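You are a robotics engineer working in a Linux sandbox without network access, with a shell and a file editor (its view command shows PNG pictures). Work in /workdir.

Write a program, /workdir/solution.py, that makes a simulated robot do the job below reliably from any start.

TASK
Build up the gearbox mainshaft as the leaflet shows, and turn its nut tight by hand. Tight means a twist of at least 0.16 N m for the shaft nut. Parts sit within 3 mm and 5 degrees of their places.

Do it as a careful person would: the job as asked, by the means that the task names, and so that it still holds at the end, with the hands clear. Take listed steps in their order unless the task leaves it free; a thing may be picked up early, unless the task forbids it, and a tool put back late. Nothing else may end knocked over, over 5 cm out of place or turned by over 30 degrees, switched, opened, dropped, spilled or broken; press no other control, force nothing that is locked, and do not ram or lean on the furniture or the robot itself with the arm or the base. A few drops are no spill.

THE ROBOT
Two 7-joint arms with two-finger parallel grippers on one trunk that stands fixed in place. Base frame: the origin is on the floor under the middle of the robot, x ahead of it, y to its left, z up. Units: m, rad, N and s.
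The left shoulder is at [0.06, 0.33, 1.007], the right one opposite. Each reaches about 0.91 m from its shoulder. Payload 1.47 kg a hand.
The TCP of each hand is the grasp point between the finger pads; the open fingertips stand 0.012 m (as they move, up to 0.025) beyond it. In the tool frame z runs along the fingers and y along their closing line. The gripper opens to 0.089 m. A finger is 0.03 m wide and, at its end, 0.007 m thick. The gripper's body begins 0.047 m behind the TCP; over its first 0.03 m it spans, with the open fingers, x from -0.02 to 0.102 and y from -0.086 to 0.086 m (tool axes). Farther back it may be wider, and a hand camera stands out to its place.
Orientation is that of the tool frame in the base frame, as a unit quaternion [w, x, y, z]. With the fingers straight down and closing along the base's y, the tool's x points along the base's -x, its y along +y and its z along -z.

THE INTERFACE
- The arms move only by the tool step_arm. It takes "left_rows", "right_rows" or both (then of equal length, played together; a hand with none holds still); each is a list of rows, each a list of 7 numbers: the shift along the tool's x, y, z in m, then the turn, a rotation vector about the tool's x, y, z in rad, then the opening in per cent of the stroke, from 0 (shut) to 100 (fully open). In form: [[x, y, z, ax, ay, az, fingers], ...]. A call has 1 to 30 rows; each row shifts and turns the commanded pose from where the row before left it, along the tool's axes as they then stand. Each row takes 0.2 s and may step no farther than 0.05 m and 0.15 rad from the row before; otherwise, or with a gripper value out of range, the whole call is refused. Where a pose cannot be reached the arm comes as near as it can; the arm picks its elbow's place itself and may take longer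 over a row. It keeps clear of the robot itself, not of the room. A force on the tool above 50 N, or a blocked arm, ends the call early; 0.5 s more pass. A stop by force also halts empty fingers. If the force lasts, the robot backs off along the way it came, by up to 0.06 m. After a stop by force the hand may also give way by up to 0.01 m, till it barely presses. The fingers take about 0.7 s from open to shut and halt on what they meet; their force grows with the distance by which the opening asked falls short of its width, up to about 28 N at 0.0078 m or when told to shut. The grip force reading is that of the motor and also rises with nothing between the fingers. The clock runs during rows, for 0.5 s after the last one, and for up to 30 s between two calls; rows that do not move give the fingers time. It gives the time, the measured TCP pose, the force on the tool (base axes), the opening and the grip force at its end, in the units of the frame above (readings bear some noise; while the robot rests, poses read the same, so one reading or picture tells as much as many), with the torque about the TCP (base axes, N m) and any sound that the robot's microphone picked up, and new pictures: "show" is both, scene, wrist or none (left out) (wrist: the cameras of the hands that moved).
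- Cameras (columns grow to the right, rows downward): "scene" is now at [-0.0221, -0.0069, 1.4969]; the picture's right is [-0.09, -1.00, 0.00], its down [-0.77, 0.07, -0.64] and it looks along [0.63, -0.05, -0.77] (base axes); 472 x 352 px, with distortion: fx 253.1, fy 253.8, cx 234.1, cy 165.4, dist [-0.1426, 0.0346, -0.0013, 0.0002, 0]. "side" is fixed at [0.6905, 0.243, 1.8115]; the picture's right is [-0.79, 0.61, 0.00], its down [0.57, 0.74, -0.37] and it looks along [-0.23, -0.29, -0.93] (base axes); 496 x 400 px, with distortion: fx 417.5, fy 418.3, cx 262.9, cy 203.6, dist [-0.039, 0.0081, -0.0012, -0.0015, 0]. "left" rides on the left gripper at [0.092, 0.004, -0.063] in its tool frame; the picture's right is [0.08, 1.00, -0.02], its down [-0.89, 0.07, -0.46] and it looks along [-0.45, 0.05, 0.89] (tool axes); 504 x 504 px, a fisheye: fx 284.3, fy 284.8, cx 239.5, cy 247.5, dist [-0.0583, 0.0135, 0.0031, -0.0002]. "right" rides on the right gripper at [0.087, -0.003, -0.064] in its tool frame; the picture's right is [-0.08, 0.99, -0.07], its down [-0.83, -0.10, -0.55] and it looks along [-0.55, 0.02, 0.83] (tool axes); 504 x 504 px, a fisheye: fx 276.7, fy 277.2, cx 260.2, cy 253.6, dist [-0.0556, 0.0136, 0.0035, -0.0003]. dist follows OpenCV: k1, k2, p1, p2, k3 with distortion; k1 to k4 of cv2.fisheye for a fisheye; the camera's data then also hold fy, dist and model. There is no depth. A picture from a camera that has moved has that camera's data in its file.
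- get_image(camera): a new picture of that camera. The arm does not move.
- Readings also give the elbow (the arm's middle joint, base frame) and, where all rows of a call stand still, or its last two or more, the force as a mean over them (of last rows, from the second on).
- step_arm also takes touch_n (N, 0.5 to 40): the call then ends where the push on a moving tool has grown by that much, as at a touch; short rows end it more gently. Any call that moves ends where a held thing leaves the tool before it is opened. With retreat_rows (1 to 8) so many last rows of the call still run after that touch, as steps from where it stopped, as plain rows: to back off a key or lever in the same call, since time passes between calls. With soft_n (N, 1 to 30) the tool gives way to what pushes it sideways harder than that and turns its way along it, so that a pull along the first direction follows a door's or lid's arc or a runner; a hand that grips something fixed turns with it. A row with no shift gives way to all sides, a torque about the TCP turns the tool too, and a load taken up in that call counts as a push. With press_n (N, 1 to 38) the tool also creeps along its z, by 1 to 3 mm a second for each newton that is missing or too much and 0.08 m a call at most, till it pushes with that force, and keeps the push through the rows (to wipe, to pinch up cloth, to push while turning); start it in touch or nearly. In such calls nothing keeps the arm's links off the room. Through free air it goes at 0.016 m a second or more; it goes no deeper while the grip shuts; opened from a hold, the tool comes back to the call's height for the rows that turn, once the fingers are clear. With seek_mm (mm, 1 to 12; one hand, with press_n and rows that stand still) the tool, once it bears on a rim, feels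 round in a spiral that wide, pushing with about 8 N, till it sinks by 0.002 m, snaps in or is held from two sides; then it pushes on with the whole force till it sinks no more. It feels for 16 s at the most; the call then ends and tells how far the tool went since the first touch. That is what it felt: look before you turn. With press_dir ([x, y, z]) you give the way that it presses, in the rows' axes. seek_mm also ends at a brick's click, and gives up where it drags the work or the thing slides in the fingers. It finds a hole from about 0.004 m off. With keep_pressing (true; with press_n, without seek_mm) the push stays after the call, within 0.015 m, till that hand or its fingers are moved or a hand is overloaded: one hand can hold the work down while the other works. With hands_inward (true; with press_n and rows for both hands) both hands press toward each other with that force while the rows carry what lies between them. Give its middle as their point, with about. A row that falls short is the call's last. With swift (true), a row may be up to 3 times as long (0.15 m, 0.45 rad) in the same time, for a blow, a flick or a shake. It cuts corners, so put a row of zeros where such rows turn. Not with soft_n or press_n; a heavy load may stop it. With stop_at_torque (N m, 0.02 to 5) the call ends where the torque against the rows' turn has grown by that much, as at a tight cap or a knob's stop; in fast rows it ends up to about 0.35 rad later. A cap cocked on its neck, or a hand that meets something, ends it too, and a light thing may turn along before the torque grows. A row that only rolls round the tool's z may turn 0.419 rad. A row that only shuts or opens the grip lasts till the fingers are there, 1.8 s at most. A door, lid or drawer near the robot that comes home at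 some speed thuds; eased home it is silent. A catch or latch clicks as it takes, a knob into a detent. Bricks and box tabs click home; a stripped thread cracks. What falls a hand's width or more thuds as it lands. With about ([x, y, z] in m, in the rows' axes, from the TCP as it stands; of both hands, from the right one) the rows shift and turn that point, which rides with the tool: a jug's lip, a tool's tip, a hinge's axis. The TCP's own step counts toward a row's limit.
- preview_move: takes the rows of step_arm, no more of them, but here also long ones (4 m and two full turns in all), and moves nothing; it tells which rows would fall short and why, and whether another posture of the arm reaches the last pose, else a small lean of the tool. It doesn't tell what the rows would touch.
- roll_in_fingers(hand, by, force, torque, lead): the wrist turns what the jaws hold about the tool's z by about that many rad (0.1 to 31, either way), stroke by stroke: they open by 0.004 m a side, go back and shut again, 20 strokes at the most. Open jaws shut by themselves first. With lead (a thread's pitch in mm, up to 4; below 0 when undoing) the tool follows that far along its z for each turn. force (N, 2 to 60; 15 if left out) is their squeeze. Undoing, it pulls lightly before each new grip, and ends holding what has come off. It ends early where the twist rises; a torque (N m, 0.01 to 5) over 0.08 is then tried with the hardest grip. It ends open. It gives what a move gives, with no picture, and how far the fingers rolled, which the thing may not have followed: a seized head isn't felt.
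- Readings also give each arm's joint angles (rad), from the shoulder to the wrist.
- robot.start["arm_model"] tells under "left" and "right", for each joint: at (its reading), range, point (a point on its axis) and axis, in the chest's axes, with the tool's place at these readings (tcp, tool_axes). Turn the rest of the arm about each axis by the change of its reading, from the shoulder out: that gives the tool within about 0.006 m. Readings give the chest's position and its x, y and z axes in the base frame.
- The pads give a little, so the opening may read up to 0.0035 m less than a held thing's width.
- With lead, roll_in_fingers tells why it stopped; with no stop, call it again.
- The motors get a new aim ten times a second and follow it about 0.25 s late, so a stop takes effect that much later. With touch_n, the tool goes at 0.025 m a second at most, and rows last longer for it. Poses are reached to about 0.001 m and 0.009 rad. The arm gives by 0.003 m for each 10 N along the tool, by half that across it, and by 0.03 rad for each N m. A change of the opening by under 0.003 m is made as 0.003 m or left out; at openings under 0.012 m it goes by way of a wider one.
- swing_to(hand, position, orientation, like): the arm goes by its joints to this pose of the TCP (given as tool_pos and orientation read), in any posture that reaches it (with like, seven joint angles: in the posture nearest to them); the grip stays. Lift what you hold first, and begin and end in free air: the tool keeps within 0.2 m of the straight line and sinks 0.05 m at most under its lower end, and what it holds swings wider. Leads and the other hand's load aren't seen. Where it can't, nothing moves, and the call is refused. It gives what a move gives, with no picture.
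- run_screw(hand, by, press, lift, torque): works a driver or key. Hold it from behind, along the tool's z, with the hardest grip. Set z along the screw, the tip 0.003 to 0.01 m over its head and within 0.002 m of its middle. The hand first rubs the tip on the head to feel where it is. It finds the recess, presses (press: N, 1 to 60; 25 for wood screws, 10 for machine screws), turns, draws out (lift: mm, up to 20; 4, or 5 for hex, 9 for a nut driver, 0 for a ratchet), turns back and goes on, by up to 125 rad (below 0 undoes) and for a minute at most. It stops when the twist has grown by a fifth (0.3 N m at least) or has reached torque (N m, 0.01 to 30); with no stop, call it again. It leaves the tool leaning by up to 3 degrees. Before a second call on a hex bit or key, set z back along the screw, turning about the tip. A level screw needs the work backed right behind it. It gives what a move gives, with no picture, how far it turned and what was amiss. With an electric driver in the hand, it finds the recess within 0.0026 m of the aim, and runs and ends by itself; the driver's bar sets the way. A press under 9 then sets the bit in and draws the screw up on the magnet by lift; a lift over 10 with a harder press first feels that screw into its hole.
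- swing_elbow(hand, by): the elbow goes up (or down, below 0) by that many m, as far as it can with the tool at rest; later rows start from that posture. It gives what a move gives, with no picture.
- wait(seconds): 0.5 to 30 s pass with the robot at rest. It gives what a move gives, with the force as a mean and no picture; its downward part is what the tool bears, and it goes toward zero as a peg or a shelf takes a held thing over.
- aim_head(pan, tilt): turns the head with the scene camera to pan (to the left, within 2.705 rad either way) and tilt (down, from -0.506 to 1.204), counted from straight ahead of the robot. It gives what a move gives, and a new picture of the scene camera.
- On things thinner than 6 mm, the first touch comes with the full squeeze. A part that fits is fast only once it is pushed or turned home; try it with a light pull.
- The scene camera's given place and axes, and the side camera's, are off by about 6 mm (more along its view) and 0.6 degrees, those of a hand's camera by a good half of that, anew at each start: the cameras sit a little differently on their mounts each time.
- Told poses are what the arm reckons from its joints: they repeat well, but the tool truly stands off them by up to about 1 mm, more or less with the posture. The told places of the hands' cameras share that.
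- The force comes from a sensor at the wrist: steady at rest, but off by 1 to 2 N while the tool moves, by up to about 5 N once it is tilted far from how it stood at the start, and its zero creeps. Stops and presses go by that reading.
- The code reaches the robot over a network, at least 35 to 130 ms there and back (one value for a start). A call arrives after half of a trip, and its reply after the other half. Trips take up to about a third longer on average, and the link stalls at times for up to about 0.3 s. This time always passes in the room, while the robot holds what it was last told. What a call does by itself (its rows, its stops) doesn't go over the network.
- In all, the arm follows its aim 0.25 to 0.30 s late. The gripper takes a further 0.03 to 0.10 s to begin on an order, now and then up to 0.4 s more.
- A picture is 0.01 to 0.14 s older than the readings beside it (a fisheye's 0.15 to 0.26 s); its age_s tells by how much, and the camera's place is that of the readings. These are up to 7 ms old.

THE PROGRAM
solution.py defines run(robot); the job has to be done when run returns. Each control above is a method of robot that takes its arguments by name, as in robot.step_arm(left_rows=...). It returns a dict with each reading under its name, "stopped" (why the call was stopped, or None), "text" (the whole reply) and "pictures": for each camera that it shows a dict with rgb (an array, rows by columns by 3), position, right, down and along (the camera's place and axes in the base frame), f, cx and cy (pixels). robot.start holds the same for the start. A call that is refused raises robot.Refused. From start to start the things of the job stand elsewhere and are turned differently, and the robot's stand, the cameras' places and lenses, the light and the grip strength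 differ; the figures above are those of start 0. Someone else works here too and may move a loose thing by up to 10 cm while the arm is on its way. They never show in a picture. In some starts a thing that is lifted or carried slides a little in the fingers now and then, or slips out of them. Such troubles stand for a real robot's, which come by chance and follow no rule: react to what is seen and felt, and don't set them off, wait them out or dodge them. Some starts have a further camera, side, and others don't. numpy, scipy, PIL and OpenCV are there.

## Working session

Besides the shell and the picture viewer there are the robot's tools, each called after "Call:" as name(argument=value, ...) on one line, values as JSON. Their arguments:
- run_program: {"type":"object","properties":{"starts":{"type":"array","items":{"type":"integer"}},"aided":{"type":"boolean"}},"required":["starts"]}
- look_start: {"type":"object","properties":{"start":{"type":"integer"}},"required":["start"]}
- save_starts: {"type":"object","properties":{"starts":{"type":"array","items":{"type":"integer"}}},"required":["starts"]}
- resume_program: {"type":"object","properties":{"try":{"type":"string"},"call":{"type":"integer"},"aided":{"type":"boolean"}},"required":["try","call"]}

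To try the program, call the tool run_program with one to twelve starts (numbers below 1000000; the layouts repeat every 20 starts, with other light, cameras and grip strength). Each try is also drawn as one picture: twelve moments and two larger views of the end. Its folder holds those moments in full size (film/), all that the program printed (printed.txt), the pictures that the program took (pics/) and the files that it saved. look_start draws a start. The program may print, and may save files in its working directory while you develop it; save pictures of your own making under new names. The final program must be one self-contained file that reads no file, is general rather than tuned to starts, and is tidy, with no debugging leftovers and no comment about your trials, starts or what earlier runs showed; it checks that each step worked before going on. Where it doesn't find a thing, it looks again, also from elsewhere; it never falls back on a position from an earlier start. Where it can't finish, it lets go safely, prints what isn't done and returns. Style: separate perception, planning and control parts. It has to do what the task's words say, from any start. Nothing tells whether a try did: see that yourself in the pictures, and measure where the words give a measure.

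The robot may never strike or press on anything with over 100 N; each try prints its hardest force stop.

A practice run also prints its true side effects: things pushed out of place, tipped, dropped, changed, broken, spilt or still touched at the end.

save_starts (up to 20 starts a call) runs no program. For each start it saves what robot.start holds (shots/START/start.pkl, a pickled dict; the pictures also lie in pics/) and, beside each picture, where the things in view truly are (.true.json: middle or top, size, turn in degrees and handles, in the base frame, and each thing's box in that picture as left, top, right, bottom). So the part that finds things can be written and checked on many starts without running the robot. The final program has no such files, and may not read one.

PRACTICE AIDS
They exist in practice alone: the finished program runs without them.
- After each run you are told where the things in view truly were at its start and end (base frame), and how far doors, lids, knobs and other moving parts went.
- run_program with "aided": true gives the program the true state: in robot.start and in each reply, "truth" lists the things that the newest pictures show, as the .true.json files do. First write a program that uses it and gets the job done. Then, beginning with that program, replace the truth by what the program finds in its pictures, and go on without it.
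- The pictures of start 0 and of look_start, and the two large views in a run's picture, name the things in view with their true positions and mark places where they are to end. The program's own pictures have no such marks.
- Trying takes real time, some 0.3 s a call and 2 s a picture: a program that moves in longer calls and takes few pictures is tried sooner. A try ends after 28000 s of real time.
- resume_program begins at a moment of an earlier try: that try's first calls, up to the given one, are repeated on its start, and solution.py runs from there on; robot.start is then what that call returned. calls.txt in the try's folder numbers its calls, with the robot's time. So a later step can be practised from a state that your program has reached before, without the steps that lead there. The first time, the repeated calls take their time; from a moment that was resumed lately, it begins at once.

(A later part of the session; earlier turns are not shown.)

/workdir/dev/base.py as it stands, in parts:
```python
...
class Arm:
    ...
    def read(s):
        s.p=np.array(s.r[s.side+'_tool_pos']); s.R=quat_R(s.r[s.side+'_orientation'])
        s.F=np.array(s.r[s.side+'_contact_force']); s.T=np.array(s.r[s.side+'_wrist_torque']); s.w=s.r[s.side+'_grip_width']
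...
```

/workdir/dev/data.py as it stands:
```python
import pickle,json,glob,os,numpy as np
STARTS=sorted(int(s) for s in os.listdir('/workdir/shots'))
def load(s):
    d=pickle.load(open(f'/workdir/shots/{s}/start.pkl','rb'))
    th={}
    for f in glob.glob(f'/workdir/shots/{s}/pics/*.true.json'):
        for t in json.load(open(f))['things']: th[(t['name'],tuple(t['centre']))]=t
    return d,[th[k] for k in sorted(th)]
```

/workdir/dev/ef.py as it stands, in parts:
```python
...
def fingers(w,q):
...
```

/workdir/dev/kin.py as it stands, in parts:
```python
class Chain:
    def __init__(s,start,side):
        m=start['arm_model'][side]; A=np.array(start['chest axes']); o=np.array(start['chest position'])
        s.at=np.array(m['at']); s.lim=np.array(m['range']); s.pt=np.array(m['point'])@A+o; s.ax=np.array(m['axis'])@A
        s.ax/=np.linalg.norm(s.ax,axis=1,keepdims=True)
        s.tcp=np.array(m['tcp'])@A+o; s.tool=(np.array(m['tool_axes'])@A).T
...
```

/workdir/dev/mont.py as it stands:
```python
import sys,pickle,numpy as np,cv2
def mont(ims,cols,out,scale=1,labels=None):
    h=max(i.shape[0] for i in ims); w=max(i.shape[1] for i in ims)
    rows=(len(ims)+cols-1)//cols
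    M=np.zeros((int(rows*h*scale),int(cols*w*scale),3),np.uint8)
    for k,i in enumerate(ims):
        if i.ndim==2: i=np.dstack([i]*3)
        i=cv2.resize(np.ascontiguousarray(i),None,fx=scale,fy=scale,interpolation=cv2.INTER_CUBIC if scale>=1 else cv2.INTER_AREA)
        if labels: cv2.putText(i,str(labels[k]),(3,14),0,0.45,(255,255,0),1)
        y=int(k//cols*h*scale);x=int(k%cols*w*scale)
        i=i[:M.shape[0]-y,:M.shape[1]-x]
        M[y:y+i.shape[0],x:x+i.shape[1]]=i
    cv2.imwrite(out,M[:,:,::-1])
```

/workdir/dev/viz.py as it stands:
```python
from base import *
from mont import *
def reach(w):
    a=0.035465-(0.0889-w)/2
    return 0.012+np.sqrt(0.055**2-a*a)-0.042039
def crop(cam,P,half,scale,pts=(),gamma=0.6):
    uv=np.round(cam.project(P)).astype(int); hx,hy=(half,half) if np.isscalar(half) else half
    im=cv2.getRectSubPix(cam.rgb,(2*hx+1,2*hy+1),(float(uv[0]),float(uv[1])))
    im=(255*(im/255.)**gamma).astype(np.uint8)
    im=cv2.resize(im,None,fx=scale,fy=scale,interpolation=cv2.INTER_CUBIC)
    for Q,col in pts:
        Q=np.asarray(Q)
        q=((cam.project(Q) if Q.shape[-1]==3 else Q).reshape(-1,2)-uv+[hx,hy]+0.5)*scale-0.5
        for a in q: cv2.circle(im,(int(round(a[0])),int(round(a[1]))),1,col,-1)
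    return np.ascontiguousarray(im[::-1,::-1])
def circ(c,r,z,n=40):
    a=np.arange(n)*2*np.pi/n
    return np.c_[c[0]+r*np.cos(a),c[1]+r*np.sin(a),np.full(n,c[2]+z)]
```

```bash
mkdir -p /workdir/src; cd /workdir/src; cat > a_model.py <<'E'
"""Builds up the gearbox mainshaft in the leaflet's order and turns its nut tight.

Sections: models (shapes of the parts, the stand and the hand), perception, planning,
control, and the job that ties them together.  Metres, radians and newtons throughout.
"""
import itertools
from dataclasses import dataclass, field, replace

import cv2
import numpy as np
from scipy.optimize import linear_sum_assignment
from scipy.spatial.transform import Rotation

# ======================================================================================
# Models
# ======================================================================================

MM = 0.001
UP = np.array([0.0, 0.0, 1.0])
SIDES = {"left": 1.0, "right": -1.0}
BENCH_HEIGHT = 0.74     # only to begin the search; the true height is measured
STROKE = 0.089          # widest opening of a hand
PALM = 0.047            # from the TCP back to the gripper's body
PAD = 0.015             # half the width of a finger


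def turn(vector):
    return Rotation.from_rotvec(vector).as_matrix()


def turn_vector(matrix):
    return Rotation.from_matrix(matrix).as_rotvec()


def unit(vectors):
    return vectors / np.linalg.norm(vectors, axis=-1, keepdims=True)


def apart(a, b):
    """Distance in the ground plan."""
    return np.linalg.norm((np.asarray(a)[..., :2] - np.asarray(b)[..., :2]), axis=-1)


def attitude(heading, lean=0.0):
    """Tool axes with the fingers down, leaning toward the heading, the camera behind."""
    return turn(heading * UP) @ turn([0.0, -lean, 0.0]) @ np.diag([-1.0, 1.0, -1.0])


def finger_reach(opening):
    """How far the fingertips stand beyond the TCP; they swing on 55 mm links."""
    return np.sqrt(0.055 ** 2 - (opening / 2 - 0.009) ** 2) - 0.030


@dataclass(frozen=True, eq=False)
class Pose:
    at: np.ndarray
    axes: np.ndarray = field(default_factory=lambda: np.eye(3))

    def __matmul__(self, other):
        return Pose(self.outer(other.at), self.axes @ other.axes)

    def inverse(self):
        return Pose(-self.at @ self.axes, self.axes.T)

    def outer(self, points):
        return self.at + np.asarray(points) @ self.axes.T

    def inner(self, points):
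        return (np.asarray(points) - self.at) @ self.axes

    def shifted(self, by):
        return Pose(self.at + by, self.axes)

    def at_height(self, z):
        return self.shifted((z - self.at[2]) * UP)

    def steps_to(self, goal, stride, swing=0.14):
        """Evenly spaced poses on the straight way to the goal, ending with it."""
        way, twist = goal.at - self.at, turn_vector(self.axes.T @ goal.axes)
        count = int(max(np.linalg.norm(way) / stride, np.linalg.norm(twist) / swing)) + 1
        return [Pose(self.at + way * i / count, self.axes @ turn(twist * i / count))
                for i in range(1, count + 1)]


E
cat > a_shapes.py <<'E'
class Shape:
    """A turned part, given in mm at nominal size with heights from its lower face.

    drums: (radius, bottom, top) of the cylinders that make up its body.
    rims: (radius, height) of the circles that show as edges in a picture.
    """

    def __init__(self, name, bore, drums, rims=()):
        self.name = name
        self.bore = bore * MM
        self.drums = np.array(drums, float) * MM
        self.rims = np.array(rims, float) * MM
        self.radius = self.drums[:, 0].max()
        self.height = self.drums[:, 2].max()
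        self.waist = self.drums[self.drums[:, 0].argmax(), 1]


LARGE_BEARING = Shape("large bearing", 12, [(25, 0, 14.4)])
LARGE_GEAR = Shape("large gear", 12, [(38, 0, 13.5), (23, 13.5, 21.5), (16.5, 21.5, 25.3)])
RING = Shape("synchro ring", 17.7, [(25, 0, 4), (23.5, 4, 7.9)])
HUB = Shape("synchro hub", 12, [(16.5, 0, 4), (28, 4, 7.5), (25, 7.5, 16.5), (28, 16.5, 20), (16.5, 20, 23.9)])
MEDIUM_GEAR = Shape("medium gear", 12, [(16.5, 0, 4), (23, 4, 8), (27.7, 8, 21.4)])
SPACER = Shape("bronze spacer", 12, [(16.8, 0, 11.6)])
SMALL_GEAR = Shape("small gear", 9.5, [(22.3, 0, 13.5)])
SMALL_BEARING = Shape("small bearing", 9.5, [(20.2, 0, 11.6)])
NUT = Shape("shaft nut", 9.5, [(17, 0, 12.6)])
SHAFT = Shape("shaft", 0, [(27, 7, 22), (15.5, 22, 27), (11.3, 27, 119.5), (9, 119.5, 149), (8.5, 149, 161.5)],
              [(27, 22), (15.5, 25), (11.3, 27), (11.3, 119.5), (9, 123), (8.8, 149), (8, 161)])
PLATE = np.array([45, 58, 12]) * MM


E
cat > b_camera.py <<'E'
# ======================================================================================
# Perception
# ======================================================================================

COARSE_TO_FINE = (3.0, 3.0, 2.0, 2.0, 1.3, 1.3, 0.7, 0.7, 0.7, 0.7)     # blurs in pixels


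class View:
    """A picture with its camera; a hand's picture also knows the tool's pose and opening."""

    def __init__(self, picture, tool=None, opening=None):
        self.rgb = np.ascontiguousarray(picture["rgb"])
        axes = np.array([picture["right"], picture["down"], picture["along"]], float).T
        self.eye = Pose(np.array(picture["position"], float), turn(turn_vector(axes)))
        self.focal = np.array([picture["f"], picture.get("fy", picture["f"])])
        self.middle = np.array([picture["cx"], picture["cy"]])
        self.dist = np.array(picture.get("dist", np.zeros(5)), float)
        self.fisheye = picture.get("model") == "fisheye"
        self.tool, self.opening = tool, opening
        self._edges = {}

    def project(self, points):
        x, y, z = np.moveaxis(self.eye.inner(points), -1, 0)
        k = self.dist
        if self.fisheye:
            off_axis = np.hypot(x, y) + 1e-12
            angle = np.arctan2(off_axis, z)
            gain = angle * np.polyval([*k[3::-1], 1.0], angle ** 2) / off_axis
            u, v = x * gain, y * gain
        else:
            x, y = x / np.maximum(z, 1e-3), y / np.maximum(z, 1e-3)
            rr = x * x + y * y
            gain = np.polyval([k[4], k[1], k[0], 1.0], rr)
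            u = x * gain + 2 * k[2] * x * y + k[3] * (rr + 2 * x * x)
            v = y * gain + 2 * k[3] * x * y + k[2] * (rr + 2 * y * y)
        return np.stack([u, v], -1) * self.focal + self.middle

    @staticmethod
    def _read(image, pixels):
        grid = pixels.astype(np.float32).reshape(-1, pixels.shape[-2], 2)
        values = cv2.remap(image, grid, None, cv2.INTER_LINEAR)
        return values.reshape(pixels.shape[:-1] + image.shape[2:])

    def colours(self, points):
        """Logarithm of red, green and blue where the points appear."""
        return np.log(self._read(self.rgb, self.project(points)).astype(np.float32) + 10)

    def shows(self, points):
        """Which points are inside the picture and not behind the camera's own hand."""
        pixels = self.project(points)
        seen = ((pixels > 3) & (pixels < np.array(self.rgb.shape[1::-1]) - 4)).all(-1)
        seen &= unit(self.eye.inner(points))[..., 2] > np.cos(0.98)
        if self.tool is not None:
            start = self.tool.inner(self.eye.at)
            rays = self.tool.inner(points) - start + 1e-12
            for low, high in hand_boxes(self.opening):
                a, b = (low - start) / rays, (high - start) / rays
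                enter, leave = np.minimum(a, b).max(-1), np.maximum(a, b).min(-1)
                seen &= (enter > np.minimum(leave, 1.0)) | (leave < 0)
        return seen

    def edges(self, blur):
        """Thin edges at twice the resolution, as vectors of twice their normal's angle."""
        if not self._edges:
            image = np.log(self.rgb.astype(np.float32) + 25)
            image = cv2.resize(image, None, fx=2, fy=2, interpolation=cv2.INTER_CUBIC)
            image = cv2.GaussianBlur(image, (0, 0), 1.2)
            gx, gy = cv2.Sobel(image, -1, 1, 0) / 4, cv2.Sobel(image, -1, 0, 1) / 4
            a, b = (gx * gx - gy * gy).mean(2), 2 * (gx * gy).mean(2)
            power, angle = np.hypot(a, b), np.arctan2(b, a) / 2
            v, u = np.indices(power.shape, dtype=np.float32)
            weight = 1 / (power + 0.025 ** 2)
            for way in (1, -1):
                weight *= power >= cv2.remap(power, u + way * np.cos(angle),
                                             v + way * np.sin(angle), cv2.INTER_LINEAR)
            self._edges[0] = np.dstack([a * weight, b * weight])
        if blur not in self._edges:
            self._edges[blur] = cv2.GaussianBlur(self._edges[0], (0, 0), 2 * blur) * 5 * blur
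        return self._edges[blur]

    def edge_directions(self, points, tangents):
        along = self.project(points + 1e-4 * tangents) - self.project(points)
        doubled = 2 * np.arctan2(along[..., 1], along[..., 0])
        return -np.stack([np.cos(doubled), np.sin(doubled)], -1)

    def support(self, points, directions, blur):
        """Near 1 where an edge of that direction runs through a point, near 0 by chance."""
        found = self._read(self.edges(blur), self.project(points) * 2 + 0.5)
        return np.clip((found * directions).sum(-1), -1.0, 1.0)


def maximise(score, guess, spread, blurs=COARSE_TO_FINE, samples=200):
    """Cross-entropy search; score(trials, blur) rates many rows of parameters at once."""
    random = np.random.default_rng(0)
    best, scatter = np.array(guess, float), np.diag(spread)
    for blur in blurs:
        trials = best + random.standard_normal((samples, len(best))) @ scatter.T
        trials[0] = best
        elite = trials[np.argsort(score(trials, blur))[-samples // 8:]] - best
        scatter = np.linalg.cholesky(elite.T @ elite / len(elite) + np.diag(spread) ** 2 * 1e-4)
        best = best + elite.mean(0)
    return best, float(score(best[None], blurs[-1])[0])


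def straight_edges(lines, count=12):
    """Points and tangents along straight lines given by their ends."""
    lines = np.array(lines, float)
    points = np.linspace(lines[:, 0], lines[:, 1], count, axis=1).reshape(-1, 3)
    return points, np.repeat(unit(lines[:, 1] - lines[:, 0]), count, axis=0)


def lens_offset(view):
    """Where a hand's camera truly sits against its told place, from its own fingers."""
    tip, lines = finger_reach(view.opening), []
    for side in (1, -1):
        edges = np.array([[(-13.6, 0, -32), (-13.6, 0, -4)], [(-11, 0, -1), (12, 0, -1)],
                          [(15, 3, 0), (15, 6.5, 0)], [(15, 7.8, -1), (15, 7.8, -14)],
                          [(9.5, 13, -16), (9.5, 13, -33)]]) * MM
        lines.extend((edges + [0, view.opening / 2, tip]) * [1, side, 1])
    points, tangents = straight_edges(lines)
    directions = view.edge_directions(view.tool.outer(points), tangents @ view.tool.axes.T)

    def score(offsets, blur):
        return view.support(view.tool.outer(points - offsets[:, None]), directions, blur).mean(1)

    return maximise(score, np.zeros(3), [5 * MM, 4 * MM, 6 * MM], samples=2000)


def ground_plan(middle, half_sizes, step):
    """A level grid of points round the middle; rows run along x and columns along y."""
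    x, y = np.meshgrid(*(np.arange(-half, half, step) for half in half_sizes), indexing="ij")
    return np.stack([x, y, 0 * x], -1) + middle


def blueness(views, grid):
    """How much bluer than the bench each point of a ground plan looks, over all views."""
    total, count = 0.0, 0
    for view in views:
        seen = view.shows(grid)
        blue = view.colours(grid) @ [-0.5, -0.5, 1.0]
        if seen.any():
            total = total + seen * np.clip(blue - np.percentile(blue[seen], 60), 0.0, 0.4)
            count = count + seen
    return total / np.maximum(count, 1)


def spot_stand(views):
    """Rough place of the stand, by its blue base plate; None if there is none to see."""
    step = 4 * MM
    grid = ground_plan([0.6, 0.0, BENCH_HEIGHT + PLATE[2] / 2], (0.35, 0.55), step)
    blue = blueness(views, grid)
    size = int(2 * PLATE[0] / step)
    patch = cv2.blur(blue, (size, size)) - cv2.blur(blue, (2 * size, 2 * size))
    return grid.reshape(-1, 3)[patch.argmax()] if patch.max() > 0.06 else None


E
cat >> a_model.py <<'E'
def hand_boxes(opening):
    """Lowest and highest corners, in tool axes, of boxes round fingers, links and body."""
    gap, tip = opening / 2, finger_reach(opening)
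    boxes = [[(-0.022, -0.052, -0.075), (0.030, 0.052, -PALM)],
             [(-0.038, -0.052, -0.290), (0.038, 0.052, -0.075)]]
    for side in (1, -1):
        for thick, back, front in ((0.008, 0.012, 0.0), (0.015, 0.045, 0.012), (0.042, 0.09, 0.045)):
            boxes.append([(-PAD, side * gap, tip - back), (PAD, side * (gap + thick), tip - front)])
    return np.sort(np.array(boxes), axis=1)


E
cat > ../dev/S.py <<'E'
import glob as _g,sys as _s
for _f in sorted(_g.glob('/workdir/src/[a-y]*.py')): exec(compile(open(_f).read(),_f,'exec'))
np.set_printoptions(precision=2,suppress=True,linewidth=170)
import pickle,time
from mont import mont
from viz import crop
from data import load,STARTS
def toolpose(d,side):
    q=d[side+'_orientation'];return Pose(np.array(d[side+'_tool_pos']),Rotation.from_quat([*q[1:],q[0]]).as_matrix())
def startviews(d):
    V=[View(d['pictures']['scene'])]
    for side in SIDES:
        v=View(d['pictures'][side],toolpose(d,side),d[side+'_grip_width']);x,s=lens_offset(v);v.eye=v.eye.shifted(v.tool.axes@x);v.cal=s;V.append(v)
    return V
E
cd ../dev; cat > t12.py <<'E'
from S import *
out={};ims=[]
for s in sorted(STARTS,key=lambda s:(s%20,s)):
    d,T=load(s);V=startviews(d);p=spot_stand(V)
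    g=ground_plan(p,(0.11,0.11),0.001);b=blueness(V[1:],g)
    m=(cv2.blur(b,(3,3))>0.15).astype(np.uint8);m=cv2.morphologyEx(m,cv2.MORPH_OPEN,np.ones((7,7)))
    c=max(cv2.findContours(m,0,1)[0],key=cv2.contourArea);(u,v),(w,h),a=cv2.minAreaRect(c)
    if w<h: w,h,a=h,w,a-90
    print(s,p*1e3,round(V[1].cal,2),round(V[2].cal,2),np.array([(p[0]-0.11)*1e3+v,(p[1]-.11)*1e3+u,w,h,-a]),[(t['centre'],t['yaw']) for t in T if 'leaf' in t['name']])
    out[s%20]=(p[0]-0.11+v*1e-3,p[1]-.11+u*1e-3,np.radians(-a))
pickle.dump(out,open('stands.pkl','wb'))
E
python3 t12.py
```

```text
0 [ 610. -102.  746.] 0.87 0.8 [ 609.77 -118.    119.61   98.29    1.17] []
20 [ 610. -102.  746.] 0.86 0.89 [ 609.11 -115.96  117.51   97.18    1.12] []
1 [546.  38. 746.] 0.9 0.84 [544.03  41.88 121.03  98.47  14.04] []
21 [546.  46. 746.] 0.8 0.86 [540.94  41.   119.54 100.73  13.71] []
2 [514.  98. 746.] 0.79 0.8 [512.59  96.66 119.77 100.83  10.44] []
22 [514. 102. 746.] 0.85 0.82 [511.38  95.13 120.1  101.31  10.54] []
3 [626. 106. 746.] 0.9 0.87 [625.75 107.08 126.13 105.32  11.89] []
23 [626. 106. 746.] 0.85 0.87 [619.94 106.95 126.35 104.21  12.09] []
4 [570. 178. 746.] 0.84 0.88 [569.92 164.4  122.02 108.02  13.07] []
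24 [570. 162. 746.] 0.88 0.8 [569.78 163.12 121.75 104.24  14.42] []
5 [506.  18. 746.] 0.83 0.82 [504.52   8.25 117.99  96.07  12.34] [([0.72, 0.034, 0.874], -74.0)]
25 [502.  14. 746.] 0.79 0.81 [506.19   7.72 117.01  98.57  12.88] []
6 [602. 110. 746.] 0.85 0.73 [606.94 102.24 125.15 102.84  14.04] []
26 [606. 114. 746.] 0.88 0.88 [604.43 104.9  126.48 101.5   14.7 ] []
7 [458.  86. 746.] 0.78 0.85 [453.42  90.63 117.19  96.05  10.01] [([0.637, 0.161, 0.862], -77.0)]
27 [454.  94. 746.] 0.87 0.76 [452.33  89.56 118.89  96.53   9.69] [([0.637, 0.161, 0.862], -77.0)]
8 [522.  62. 746.] 0.81 0.84 [526.75  63.39 119.31 100.98  12.53] []
28 [526.  62. 746.] 0.72 0.75 [523.79  61.98 119.04 101.52  12.88] []
9 [514.  22. 746.] 0.8 0.86 [514.28  18.8  118.86 100.78   9.46] []
29 [514.  22. 746.] 0.82 0.86 [510.31  17.08 117.88  97.73  10.01] []
10 [454. -66. 746.] 0.84 0.76 [459.47 -81.61 122.6  100.17  -0.74] []
1030 [454. -66. 746.] 0.83 0.81 [456.  -82.5 123.  100.   -0. ] [([0.664, -0.065, 0.878], -92.0)]
11 [482. -54. 746.] 0.85 0.85 [482.36 -53.15 117.59  95.51  -1.27] [([0.694, -0.087, 0.874], -93.0)]
1031 [490. -54. 746.] 0.76 0.9 [486.6  -55.53 124.3  100.24  -1.95] []
12 [494. -78. 746.] 0.8 0.86 [490.74 -97.74 123.63 103.45   2.16] []
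2032 [490. -82. 746.] 0.74 0.7 [493.6  -95.35 120.11 102.32   3.97] []
13 [482.  -2. 746.] 0.78 0.89 [479.41  -4.49 123.28 103.17   3.27] [([0.674, 0.012, 0.886], -85.0)]
3033 [490.  -2. 746.] 0.85 0.88 [481.49  -6.25 122.92 104.34   3.18] [([0.674, 0.012, 0.886], -85.0)]
14 [558. -30. 746.] 0.8 0.81 [557.38 -27.54 118.69 101.38  -7.33] []
4034 [554. -22. 746.] 0.85 0.91 [552.47 -29.21 119.64 104.51  -8.13] []
15 [626. -86. 746.] 0.84 0.87 [621.79 -88.29 125.47 105.39   3.18] []
50035 [618. -86. 746.] 0.82 0.89 [621.36 -86.52 126.37 107.67   3.43] []
16 [ 566. -126.  746.] 0.79 0.78 [ 571.86 -135.11  123.79   97.49   -7.13] []
60036 [ 570. -134.  746.] 0.68 0.77 [ 573.23 -134.15  119.82   97.49   -7.13] []
17 [ 614. -110.  746.] 0.87 0.88 [ 610.71 -117.27  119.26   99.47  -11.59] []
70037 [ 614. -106.  746.] 0.87 0.73 [ 609.89 -111.34  121.82   98.12  -10.3 ] []
18 [498.  14. 746.] 0.84 0.8 [498.87  -1.95 125.85 104.61   7.67] []
800038 [498.   2. 746.] 0.84 0.7 [496.27  -4.52 122.36 101.21   8.33] [([0.72, 0.034, 0.886], -81.0)]
19 [526.  -6. 746.] 0.87 0.8 [527.58 -15.22 122.31 102.84  13.24] []
900039 [526.  -6. 746.] 0.8 0.9 [526.25 -16.76 122.36 102.82  13.54] []
```

```bash
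cd /workdir && ls -la . src dev runs && cat src/a_model.py src/a_shapes.py
```

```text
.:
total 40
drwxr-xr-x  8 agent agent 4096 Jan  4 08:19 .
drwxr-xr-x 22 root  root  4096 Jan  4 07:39 ..
drwxr-xr-x  2 agent agent 4096 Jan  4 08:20 dev
drwxr-xr-x  2 agent agent 4096 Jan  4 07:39 pics
drwxr-xr-x  8 agent agent 4096 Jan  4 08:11 runs
drwxr-xr-x 42 agent agent 4096 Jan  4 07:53 shots
-rw-r--r--  1 agent agent 7193 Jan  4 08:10 solution.py
drwxr-xr-x  2 agent agent 4096 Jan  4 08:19 src
drwxr-xr-x  3 agent agent 4096 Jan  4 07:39 start0

dev:
total 11848
drwxr-xr-x 2 agent agent    4096 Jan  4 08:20 .
drwxr-xr-x 8 agent agent    4096 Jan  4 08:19 ..
-rw-r--r-- 1 agent agent     655 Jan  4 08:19 S.py
-rw-r--r-- 1 agent agent 1655431 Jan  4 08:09 a.png
-rw-r--r-- 1 agent agent  695184 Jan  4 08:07 b.png
-rw-r--r-- 1 agent agent    2567 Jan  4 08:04 ba.py
-rw-r--r-- 1 agent agent    4006 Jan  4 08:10 base.py
-rw-r--r-- 1 agent agent     448 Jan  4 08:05 cal0_left.npy
-rw-r--r-- 1 agent agent     448 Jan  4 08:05 cal0_right.npy
-rw-r--r-- 1 agent agent     373 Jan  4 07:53 data.py
-rw-r--r-- 1 agent agent    1237 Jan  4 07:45 e1.py
-rw-r--r-- 1 agent agent    1676 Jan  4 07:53 e2.py
-rw-r--r-- 1 agent agent    3082 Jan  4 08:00 e3.py
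-rw-r--r-- 1 agent agent    3187 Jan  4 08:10 e4.py
-rw-r--r-- 1 agent agent    2656 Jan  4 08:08 ef.py
-rw-r--r-- 1 agent agent    1221 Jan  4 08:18 kin.py
-rw-r--r-- 1 agent agent     693 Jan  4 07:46 mont.py
-rw-r--r-- 1 agent agent 3139175 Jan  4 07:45 o.png
-rw-r--r-- 1 agent agent    1646 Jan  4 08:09 pm.py
-rw-r--r-- 1 agent agent 3265797 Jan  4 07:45 scenes0.png
-rw-r--r-- 1 agent agent 3237158 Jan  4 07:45 scenes1.png
-rw-r--r-- 1 agent agent    1322 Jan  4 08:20 stands.pkl
-rw-r--r-- 1 agent agent     789 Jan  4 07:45 sum.py
-rw-r--r-- 1 agent agent     411 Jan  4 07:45 t1.py
-rw-r--r-- 1 agent agent     865 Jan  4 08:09 t10.py
-rw-r--r-- 1 agent agent     555 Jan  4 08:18 t11.py
-rw-r--r-- 1 agent agent     675 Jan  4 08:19 t12.py
-rw-r--r-- 1 agent agent     605 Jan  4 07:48 t2.py
-rw-r--r-- 1 agent agent     800 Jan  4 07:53 t3.py
-rw-r--r-- 1 agent agent     645 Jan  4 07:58 t4.py
-rw-r--r-- 1 agent agent     748 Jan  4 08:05 t5.py
-rw-r--r-- 1 agent agent    1159 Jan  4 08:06 t6.py
-rw-r--r-- 1 agent agent    1970 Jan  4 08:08 t7.py
-rw-r--r-- 1 agent agent     337 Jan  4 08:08 t8.py
-rw-r--r-- 1 agent agent     999 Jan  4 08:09 t9.py
-rw-r--r-- 1 agent agent     854 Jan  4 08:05 viz.py

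runs:
total 32
drwxr-xr-x 8 agent agent 4096 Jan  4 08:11 .
drwxr-xr-x 8 agent agent 4096 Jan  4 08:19 ..
drwxr-xr-x 4 agent agent 4096 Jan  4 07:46 002_start0
drwxr-xr-x 4 agent agent 4096 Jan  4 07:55 004_start0
drwxr-xr-x 4 agent agent 4096 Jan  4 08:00 005_start0
drwxr-xr-x 4 agent agent 4096 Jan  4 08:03 006_start0
drwxr-xr-x 4 agent agent 4096 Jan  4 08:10 007_start0
drwxr-xr-x 4 agent agent 4096 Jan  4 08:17 008_start0

src:
total 24
drwxr-xr-x 2 agent agent 4096 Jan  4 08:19 .
drwxr-xr-x 8 agent agent 4096 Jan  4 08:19 ..
-rw-r--r-- 1 agent agent 3388 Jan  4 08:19 a_model.py
-rw-r--r-- 1 agent agent 1494 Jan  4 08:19 a_shapes.py
-rw-r--r-- 1 agent agent 7562 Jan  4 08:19 b_camera.py
"""Builds up the gearbox mainshaft in the leaflet's order and turns its nut tight.

Sections: models (shapes of the parts, the stand and the hand), perception, planning,
control, and the job that ties them together.  Metres, radians and newtons throughout.
"""
import itertools
from dataclasses import dataclass, field, replace

import cv2
import numpy as np
from scipy.optimize import linear_sum_assignment
from scipy.spatial.transform import Rotation

# ======================================================================================
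# Models
# ======================================================================================

MM = 0.001
UP = np.array([0.0, 0.0, 1.0])
SIDES = {"left": 1.0, "right": -1.0}
BENCH_HEIGHT = 0.74     # only to begin the search; the true height is measured
STROKE = 0.089          # widest opening of a hand
PALM = 0.047            # from the TCP back to the gripper's body
PAD = 0.015             # half the width of a finger


def turn(vector):
    return Rotation.from_rotvec(vector).as_matrix()


def turn_vector(matrix):
    return Rotation.from_matrix(matrix).as_rotvec()


def unit(vectors):
    return vectors / np.linalg.norm(vectors, axis=-1, keepdims=True)


def apart(a, b):
    """Distance in the ground plan."""
    return np.linalg.norm((np.asarray(a)[..., :2] - np.asarray(b)[..., :2]), axis=-1)


def attitude(heading, lean=0.0):
    """Tool axes with the fingers down, leaning toward the heading, the camera behind."""
    return turn(heading * UP) @ turn([0.0, -lean, 0.0]) @ np.diag([-1.0, 1.0, -1.0])


def finger_reach(opening):
    """How far the fingertips stand beyond the TCP; they swing on 55 mm links."""
    return np.sqrt(0.055 ** 2 - (opening / 2 - 0.009) ** 2) - 0.030


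@dataclass(frozen=True, eq=False)
class Pose:
    at: np.ndarray
    axes: np.ndarray = field(default_factory=lambda: np.eye(3))

    def __matmul__(self, other):
        return Pose(self.outer(other.at), self.axes @ other.axes)

    def inverse(self):
        return Pose(-self.at @ self.axes, self.axes.T)

    def outer(self, points):
        return self.at + np.asarray(points) @ self.axes.T

    def inner(self, points):
        return (np.asarray(points) - self.at) @ self.axes

    def shifted(self, by):
        return Pose(self.at + by, self.axes)

    def at_height(self, z):
        return self.shifted((z - self.at[2]) * UP)

    def steps_to(self, goal, stride, swing=0.14):
        """Evenly spaced poses on the straight way to the goal, ending with it."""
        way, twist = goal.at - self.at, turn_vector(self.axes.T @ goal.axes)
        count = int(max(np.linalg.norm(way) / stride, np.linalg.norm(twist) / swing)) + 1
        return [Pose(self.at + way * i / count, self.axes @ turn(twist * i / count))
                for i in range(1, count + 1)]


def hand_boxes(opening):
    """Lowest and highest corners, in tool axes, of boxes round fingers, links and body."""
    gap, tip = opening / 2, finger_reach(opening)
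    boxes = [[(-0.022, -0.052, -0.075), (0.030, 0.052, -PALM)],
             [(-0.038, -0.052, -0.290), (0.038, 0.052, -0.075)]]
    for side in (1, -1):
        for thick, back, front in ((0.008, 0.012, 0.0), (0.015, 0.045, 0.012), (0.042, 0.09, 0.045)):
            boxes.append([(-PAD, side * gap, tip - back), (PAD, side * (gap + thick), tip - front)])
    return np.sort(np.array(boxes), axis=1)


class Shape:
    """A turned part, given in mm at nominal size with heights from its lower face.

    drums: (radius, bottom, top) of the cylinders that make up its body.
    rims: (radius, height) of the circles that show as edges in a picture.
    """

    def __init__(self, name, bore, drums, rims=()):
        self.name = name
        self.bore = bore * MM
        self.drums = np.array(drums, float) * MM
        self.rims = np.array(rims, float) * MM
        self.radius = self.drums[:, 0].max()
        self.height = self.drums[:, 2].max()
        self.waist = self.drums[self.drums[:, 0].argmax(), 1]


LARGE_BEARING = Shape("large bearing", 12, [(25, 0, 14.4)])
LARGE_GEAR = Shape("large gear", 12, [(38, 0, 13.5), (23, 13.5, 21.5), (16.5, 21.5, 25.3)])
RING = Shape("synchro ring", 17.7, [(25, 0, 4), (23.5, 4, 7.9)])
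HUB = Shape("synchro hub", 12, [(16.5, 0, 4), (28, 4, 7.5), (25, 7.5, 16.5), (28, 16.5, 20), (16.5, 20, 23.9)])
MEDIUM_GEAR = Shape("medium gear", 12, [(16.5, 0, 4), (23, 4, 8), (27.7, 8, 21.4)])
SPACER = Shape("bronze spacer", 12, [(16.8, 0, 11.6)])
SMALL_GEAR = Shape("small gear", 9.5, [(22.3, 0, 13.5)])
SMALL_BEARING = Shape("small bearing", 9.5, [(20.2, 0, 11.6)])
NUT = Shape("shaft nut", 9.5, [(17, 0, 12.6)])
SHAFT = Shape("shaft", 0, [(27, 7, 22), (15.5, 22, 27), (11.3, 27, 119.5), (9, 119.5, 149), (8.5, 149, 161.5)],
              [(27, 22), (15.5, 25), (11.3, 27), (11.3, 119.5), (9, 123), (8.8, 149), (8, 161)])
PLATE = np.array([45, 58, 12]) * MM
```

```bash
cd /workdir && cat src/b_camera.py dev/S.py dev/data.py dev/kin.py dev/mont.py dev/viz.py
```

```text
# ======================================================================================
# Perception
# ======================================================================================

COARSE_TO_FINE = (3.0, 3.0, 2.0, 2.0, 1.3, 1.3, 0.7, 0.7, 0.7, 0.7)     # blurs in pixels


class View:
    """A picture with its camera; a hand's picture also knows the tool's pose and opening."""

    def __init__(self, picture, tool=None, opening=None):
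        self.rgb = np.ascontiguousarray(picture["rgb"])
        axes = np.array([picture["right"], picture["down"], picture["along"]], float).T
        self.eye = Pose(np.array(picture["position"], float), turn(turn_vector(axes)))
        self.focal = np.array([picture["f"], picture.get("fy", picture["f"])])
        self.middle = np.array([picture["cx"], picture["cy"]])
        self.dist = np.array(picture.get("dist", np.zeros(5)), float)
        self.fisheye = picture.get("model") == "fisheye"
        self.tool, self.opening = tool, opening
        self._edges = {}

    def project(self, points):
        x, y, z = np.moveaxis(self.eye.inner(points), -1, 0)
        k = self.dist
        if self.fisheye:
            off_axis = np.hypot(x, y) + 1e-12
            angle = np.arctan2(off_axis, z)
            gain = angle * np.polyval([*k[3::-1], 1.0], angle ** 2) / off_axis
            u, v = x * gain, y * gain
        else:
            x, y = x / np.maximum(z, 1e-3), y / np.maximum(z, 1e-3)
            rr = x * x + y * y
            gain = np.polyval([k[4], k[1], k[0], 1.0], rr)
            u = x * gain + 2 * k[2] * x * y + k[3] * (rr + 2 * x * x)
            v = y * gain + 2 * k[3] * x * y + k[2] * (rr + 2 * y * y)
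        return np.stack([u, v], -1) * self.focal + self.middle

    @staticmethod
    def _read(image, pixels):
        grid = pixels.astype(np.float32).reshape(-1, pixels.shape[-2], 2)
        values = cv2.remap(image, grid, None, cv2.INTER_LINEAR)
        return values.reshape(pixels.shape[:-1] + image.shape[2:])

    def colours(self, points):
        """Logarithm of red, green and blue where the points appear."""
        return np.log(self._read(self.rgb, self.project(points)).astype(np.float32) + 10)

    def shows(self, points):
        """Which points are inside the picture and not behind the camera's own hand."""
        pixels = self.project(points)
        seen = ((pixels > 3) & (pixels < np.array(self.rgb.shape[1::-1]) - 4)).all(-1)
        seen &= unit(self.eye.inner(points))[..., 2] > np.cos(0.98)
        if self.tool is not None:
            start = self.tool.inner(self.eye.at)
            rays = self.tool.inner(points) - start + 1e-12
            for low, high in hand_boxes(self.opening):
                a, b = (low - start) / rays, (high - start) / rays
                enter, leave = np.minimum(a, b).max(-1), np.maximum(a, b).min(-1)
                seen &= (enter > np.minimum(leave, 1.0)) | (leave < 0)
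        return seen

    def edges(self, blur):
        """Thin edges at twice the resolution, as vectors of twice their normal's angle."""
        if not self._edges:
            image = np.log(self.rgb.astype(np.float32) + 25)
            image = cv2.resize(image, None, fx=2, fy=2, interpolation=cv2.INTER_CUBIC)
            image = cv2.GaussianBlur(image, (0, 0), 1.2)
            gx, gy = cv2.Sobel(image, -1, 1, 0) / 4, cv2.Sobel(image, -1, 0, 1) / 4
            a, b = (gx * gx - gy * gy).mean(2), 2 * (gx * gy).mean(2)
            power, angle = np.hypot(a, b), np.arctan2(b, a) / 2
            v, u = np.indices(power.shape, dtype=np.float32)
            weight = 1 / (power + 0.025 ** 2)
            for way in (1, -1):
                weight *= power >= cv2.remap(power, u + way * np.cos(angle),
                                             v + way * np.sin(angle), cv2.INTER_LINEAR)
            self._edges[0] = np.dstack([a * weight, b * weight])
        if blur not in self._edges:
            self._edges[blur] = cv2.GaussianBlur(self._edges[0], (0, 0), 2 * blur) * 5 * blur
        return self._edges[blur]

    def edge_directions(self, points, tangents):
        along = self.project(points + 1e-4 * tangents) - self.project(points)
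        doubled = 2 * np.arctan2(along[..., 1], along[..., 0])
        return -np.stack([np.cos(doubled), np.sin(doubled)], -1)

    def support(self, points, directions, blur):
        """Near 1 where an edge of that direction runs through a point, near 0 by chance."""
        found = self._read(self.edges(blur), self.project(points) * 2 + 0.5)
        return np.clip((found * directions).sum(-1), -1.0, 1.0)


def maximise(score, guess, spread, blurs=COARSE_TO_FINE, samples=200):
    """Cross-entropy search; score(trials, blur) rates many rows of parameters at once."""
    random = np.random.default_rng(0)
    best, scatter = np.array(guess, float), np.diag(spread)
    for blur in blurs:
        trials = best + random.standard_normal((samples, len(best))) @ scatter.T
        trials[0] = best
        elite = trials[np.argsort(score(trials, blur))[-samples // 8:]] - best
        scatter = np.linalg.cholesky(elite.T @ elite / len(elite) + np.diag(spread) ** 2 * 1e-4)
        best = best + elite.mean(0)
    return best, float(score(best[None], blurs[-1])[0])


def straight_edges(lines, count=12):
    """Points and tangents along straight lines given by their ends."""
    lines = np.array(lines, float)
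    points = np.linspace(lines[:, 0], lines[:, 1], count, axis=1).reshape(-1, 3)
    return points, np.repeat(unit(lines[:, 1] - lines[:, 0]), count, axis=0)


def lens_offset(view):
    """Where a hand's camera truly sits against its told place, from its own fingers."""
    tip, lines = finger_reach(view.opening), []
    for side in (1, -1):
        edges = np.array([[(-13.6, 0, -32), (-13.6, 0, -4)], [(-11, 0, -1), (12, 0, -1)],
                          [(15, 3, 0), (15, 6.5, 0)], [(15, 7.8, -1), (15, 7.8, -14)],
                          [(9.5, 13, -16), (9.5, 13, -33)]]) * MM
        lines.extend((edges + [0, view.opening / 2, tip]) * [1, side, 1])
    points, tangents = straight_edges(lines)
    directions = view.edge_directions(view.tool.outer(points), tangents @ view.tool.axes.T)

    def score(offsets, blur):
        return view.support(view.tool.outer(points - offsets[:, None]), directions, blur).mean(1)

    return maximise(score, np.zeros(3), [5 * MM, 4 * MM, 6 * MM], samples=2000)


def ground_plan(middle, half_sizes, step):
    """A level grid of points round the middle; rows run along x and columns along y."""
    x, y = np.meshgrid(*(np.arange(-half, half, step) for half in half_sizes), indexing="ij")
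    return np.stack([x, y, 0 * x], -1) + middle


def blueness(views, grid):
    """How much bluer than the bench each point of a ground plan looks, over all views."""
    total, count = 0.0, 0
    for view in views:
        seen = view.shows(grid)
        blue = view.colours(grid) @ [-0.5, -0.5, 1.0]
        if seen.any():
            total = total + seen * np.clip(blue - np.percentile(blue[seen], 60), 0.0, 0.4)
            count = count + seen
    return total / np.maximum(count, 1)


def spot_stand(views):
    """Rough place of the stand, by its blue base plate; None if there is none to see."""
    step = 4 * MM
    grid = ground_plan([0.6, 0.0, BENCH_HEIGHT + PLATE[2] / 2], (0.35, 0.55), step)
    blue = blueness(views, grid)
    size = int(2 * PLATE[0] / step)
    patch = cv2.blur(blue, (size, size)) - cv2.blur(blue, (2 * size, 2 * size))
    return grid.reshape(-1, 3)[patch.argmax()] if patch.max() > 0.06 else None


import glob as _g,sys as _s
for _f in sorted(_g.glob('/workdir/src/[a-y]*.py')): exec(compile(open(_f).read(),_f,'exec'))
np.set_printoptions(precision=2,suppress=True,linewidth=170)
import pickle,time
from mont import mont
from viz import crop
from data import load,STARTS
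def toolpose(d,side):
    q=d[side+'_orientation'];return Pose(np.array(d[side+'_tool_pos']),Rotation.from_quat([*q[1:],q[0]]).as_matrix())
def startviews(d):
    V=[View(d['pictures']['scene'])]
    for side in SIDES:
        v=View(d['pictures'][side],toolpose(d,side),d[side+'_grip_width']);x,s=lens_offset(v);v.eye=v.eye.shifted(v.tool.axes@x);v.cal=s;V.append(v)
    return V
import pickle,json,glob,os,numpy as np
STARTS=sorted(int(s) for s in os.listdir('/workdir/shots'))
def load(s):
    d=pickle.load(open(f'/workdir/shots/{s}/start.pkl','rb'))
    th={}
    for f in glob.glob(f'/workdir/shots/{s}/pics/*.true.json'):
        for t in json.load(open(f))['things']: th[(t['name'],tuple(t['centre']))]=t
    return d,[th[k] for k in sorted(th)]
class Chain:
    def __init__(s,start,side):
        m=start['arm_model'][side]; A=np.array(start['chest axes']); o=np.array(start['chest position'])
        s.at=np.array(m['at']); s.lim=np.array(m['range']); s.pt=np.array(m['point'])@A+o; s.ax=np.array(m['axis'])@A
        s.ax/=np.linalg.norm(s.ax,axis=1,keepdims=True)
        s.tcp=np.array(m['tcp'])@A+o; s.tool=(np.array(m['tool_axes'])@A).T
    def fk(s,q):
        R=np.eye(3);t=np.zeros(3);pts=[];axs=[]
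        for p,a,Q in zip(s.pt,s.ax,Rot.from_rotvec(s.ax*(q-s.at)[:,None]).as_matrix()):
            pts.append(R@p+t);axs.append(R@a); t=t+R@(p-Q@p);R=R@Q
        p=R@s.tcp+t;pts=np.array(pts);axs=np.array(axs)
        return p,R@s.tool,np.vstack([np.cross(axs,p-pts).T,axs.T]),pts
    def ik(s,q,p,R,n=4,W=np.ones(7)):
        for i in range(n):
            p0,R0,J,_=s.fk(q); e=np.r_[p-p0,Rot.from_matrix(R@R0.T).as_rotvec()]
            J=J*W
            q=q+W*(J.T@np.linalg.solve(J@J.T+1e-5*np.eye(6),e))
        return q
    def follow(s,q,p,R,n=15,W=np.ones(7)):
        p0,R0,_,_=s.fk(q);rv=Rot.from_matrix(R0.T@R).as_rotvec()
        for t in np.linspace(0,1,n)[1:]: q=s.ik(q,p0+(p-p0)*t,R0@Rot.from_rotvec(rv*t).as_matrix(),W=W)
        return q
import sys,pickle,numpy as np,cv2
def mont(ims,cols,out,scale=1,labels=None):
    h=max(i.shape[0] for i in ims); w=max(i.shape[1] for i in ims)
    rows=(len(ims)+cols-1)//cols
    M=np.zeros((int(rows*h*scale),int(cols*w*scale),3),np.uint8)
    for k,i in enumerate(ims):
        if i.ndim==2: i=np.dstack([i]*3)
        i=cv2.resize(np.ascontiguousarray(i),None,fx=scale,fy=scale,interpolation=cv2.INTER_CUBIC if scale>=1 else cv2.INTER_AREA)
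        if labels: cv2.putText(i,str(labels[k]),(3,14),0,0.45,(255,255,0),1)
        y=int(k//cols*h*scale);x=int(k%cols*w*scale)
        i=i[:M.shape[0]-y,:M.shape[1]-x]
        M[y:y+i.shape[0],x:x+i.shape[1]]=i
    cv2.imwrite(out,M[:,:,::-1])
from base import *
from mont import *
def reach(w):
    a=0.035465-(0.0889-w)/2
    return 0.012+np.sqrt(0.055**2-a*a)-0.042039
def crop(cam,P,half,scale,pts=(),gamma=0.6):
    uv=np.round(cam.project(P)).astype(int); hx,hy=(half,half) if np.isscalar(half) else half
    im=cv2.getRectSubPix(cam.rgb,(2*hx+1,2*hy+1),(float(uv[0]),float(uv[1])))
    im=(255*(im/255.)**gamma).astype(np.uint8)
    im=cv2.resize(im,None,fx=scale,fy=scale,interpolation=cv2.INTER_CUBIC)
    for Q,col in pts:
        Q=np.asarray(Q)
        q=((cam.project(Q) if Q.shape[-1]==3 else Q).reshape(-1,2)-uv+[hx,hy]+0.5)*scale-0.5
        for a in q: cv2.circle(im,(int(round(a[0])),int(round(a[1]))),1,col,-1)
    return np.ascontiguousarray(im[::-1,::-1])
def circ(c,r,z,n=40):
    a=np.arange(n)*2*np.pi/n
    return np.c_[c[0]+r*np.cos(a),c[1]+r*np.sin(a),np.full(n,c[2]+z)]
```

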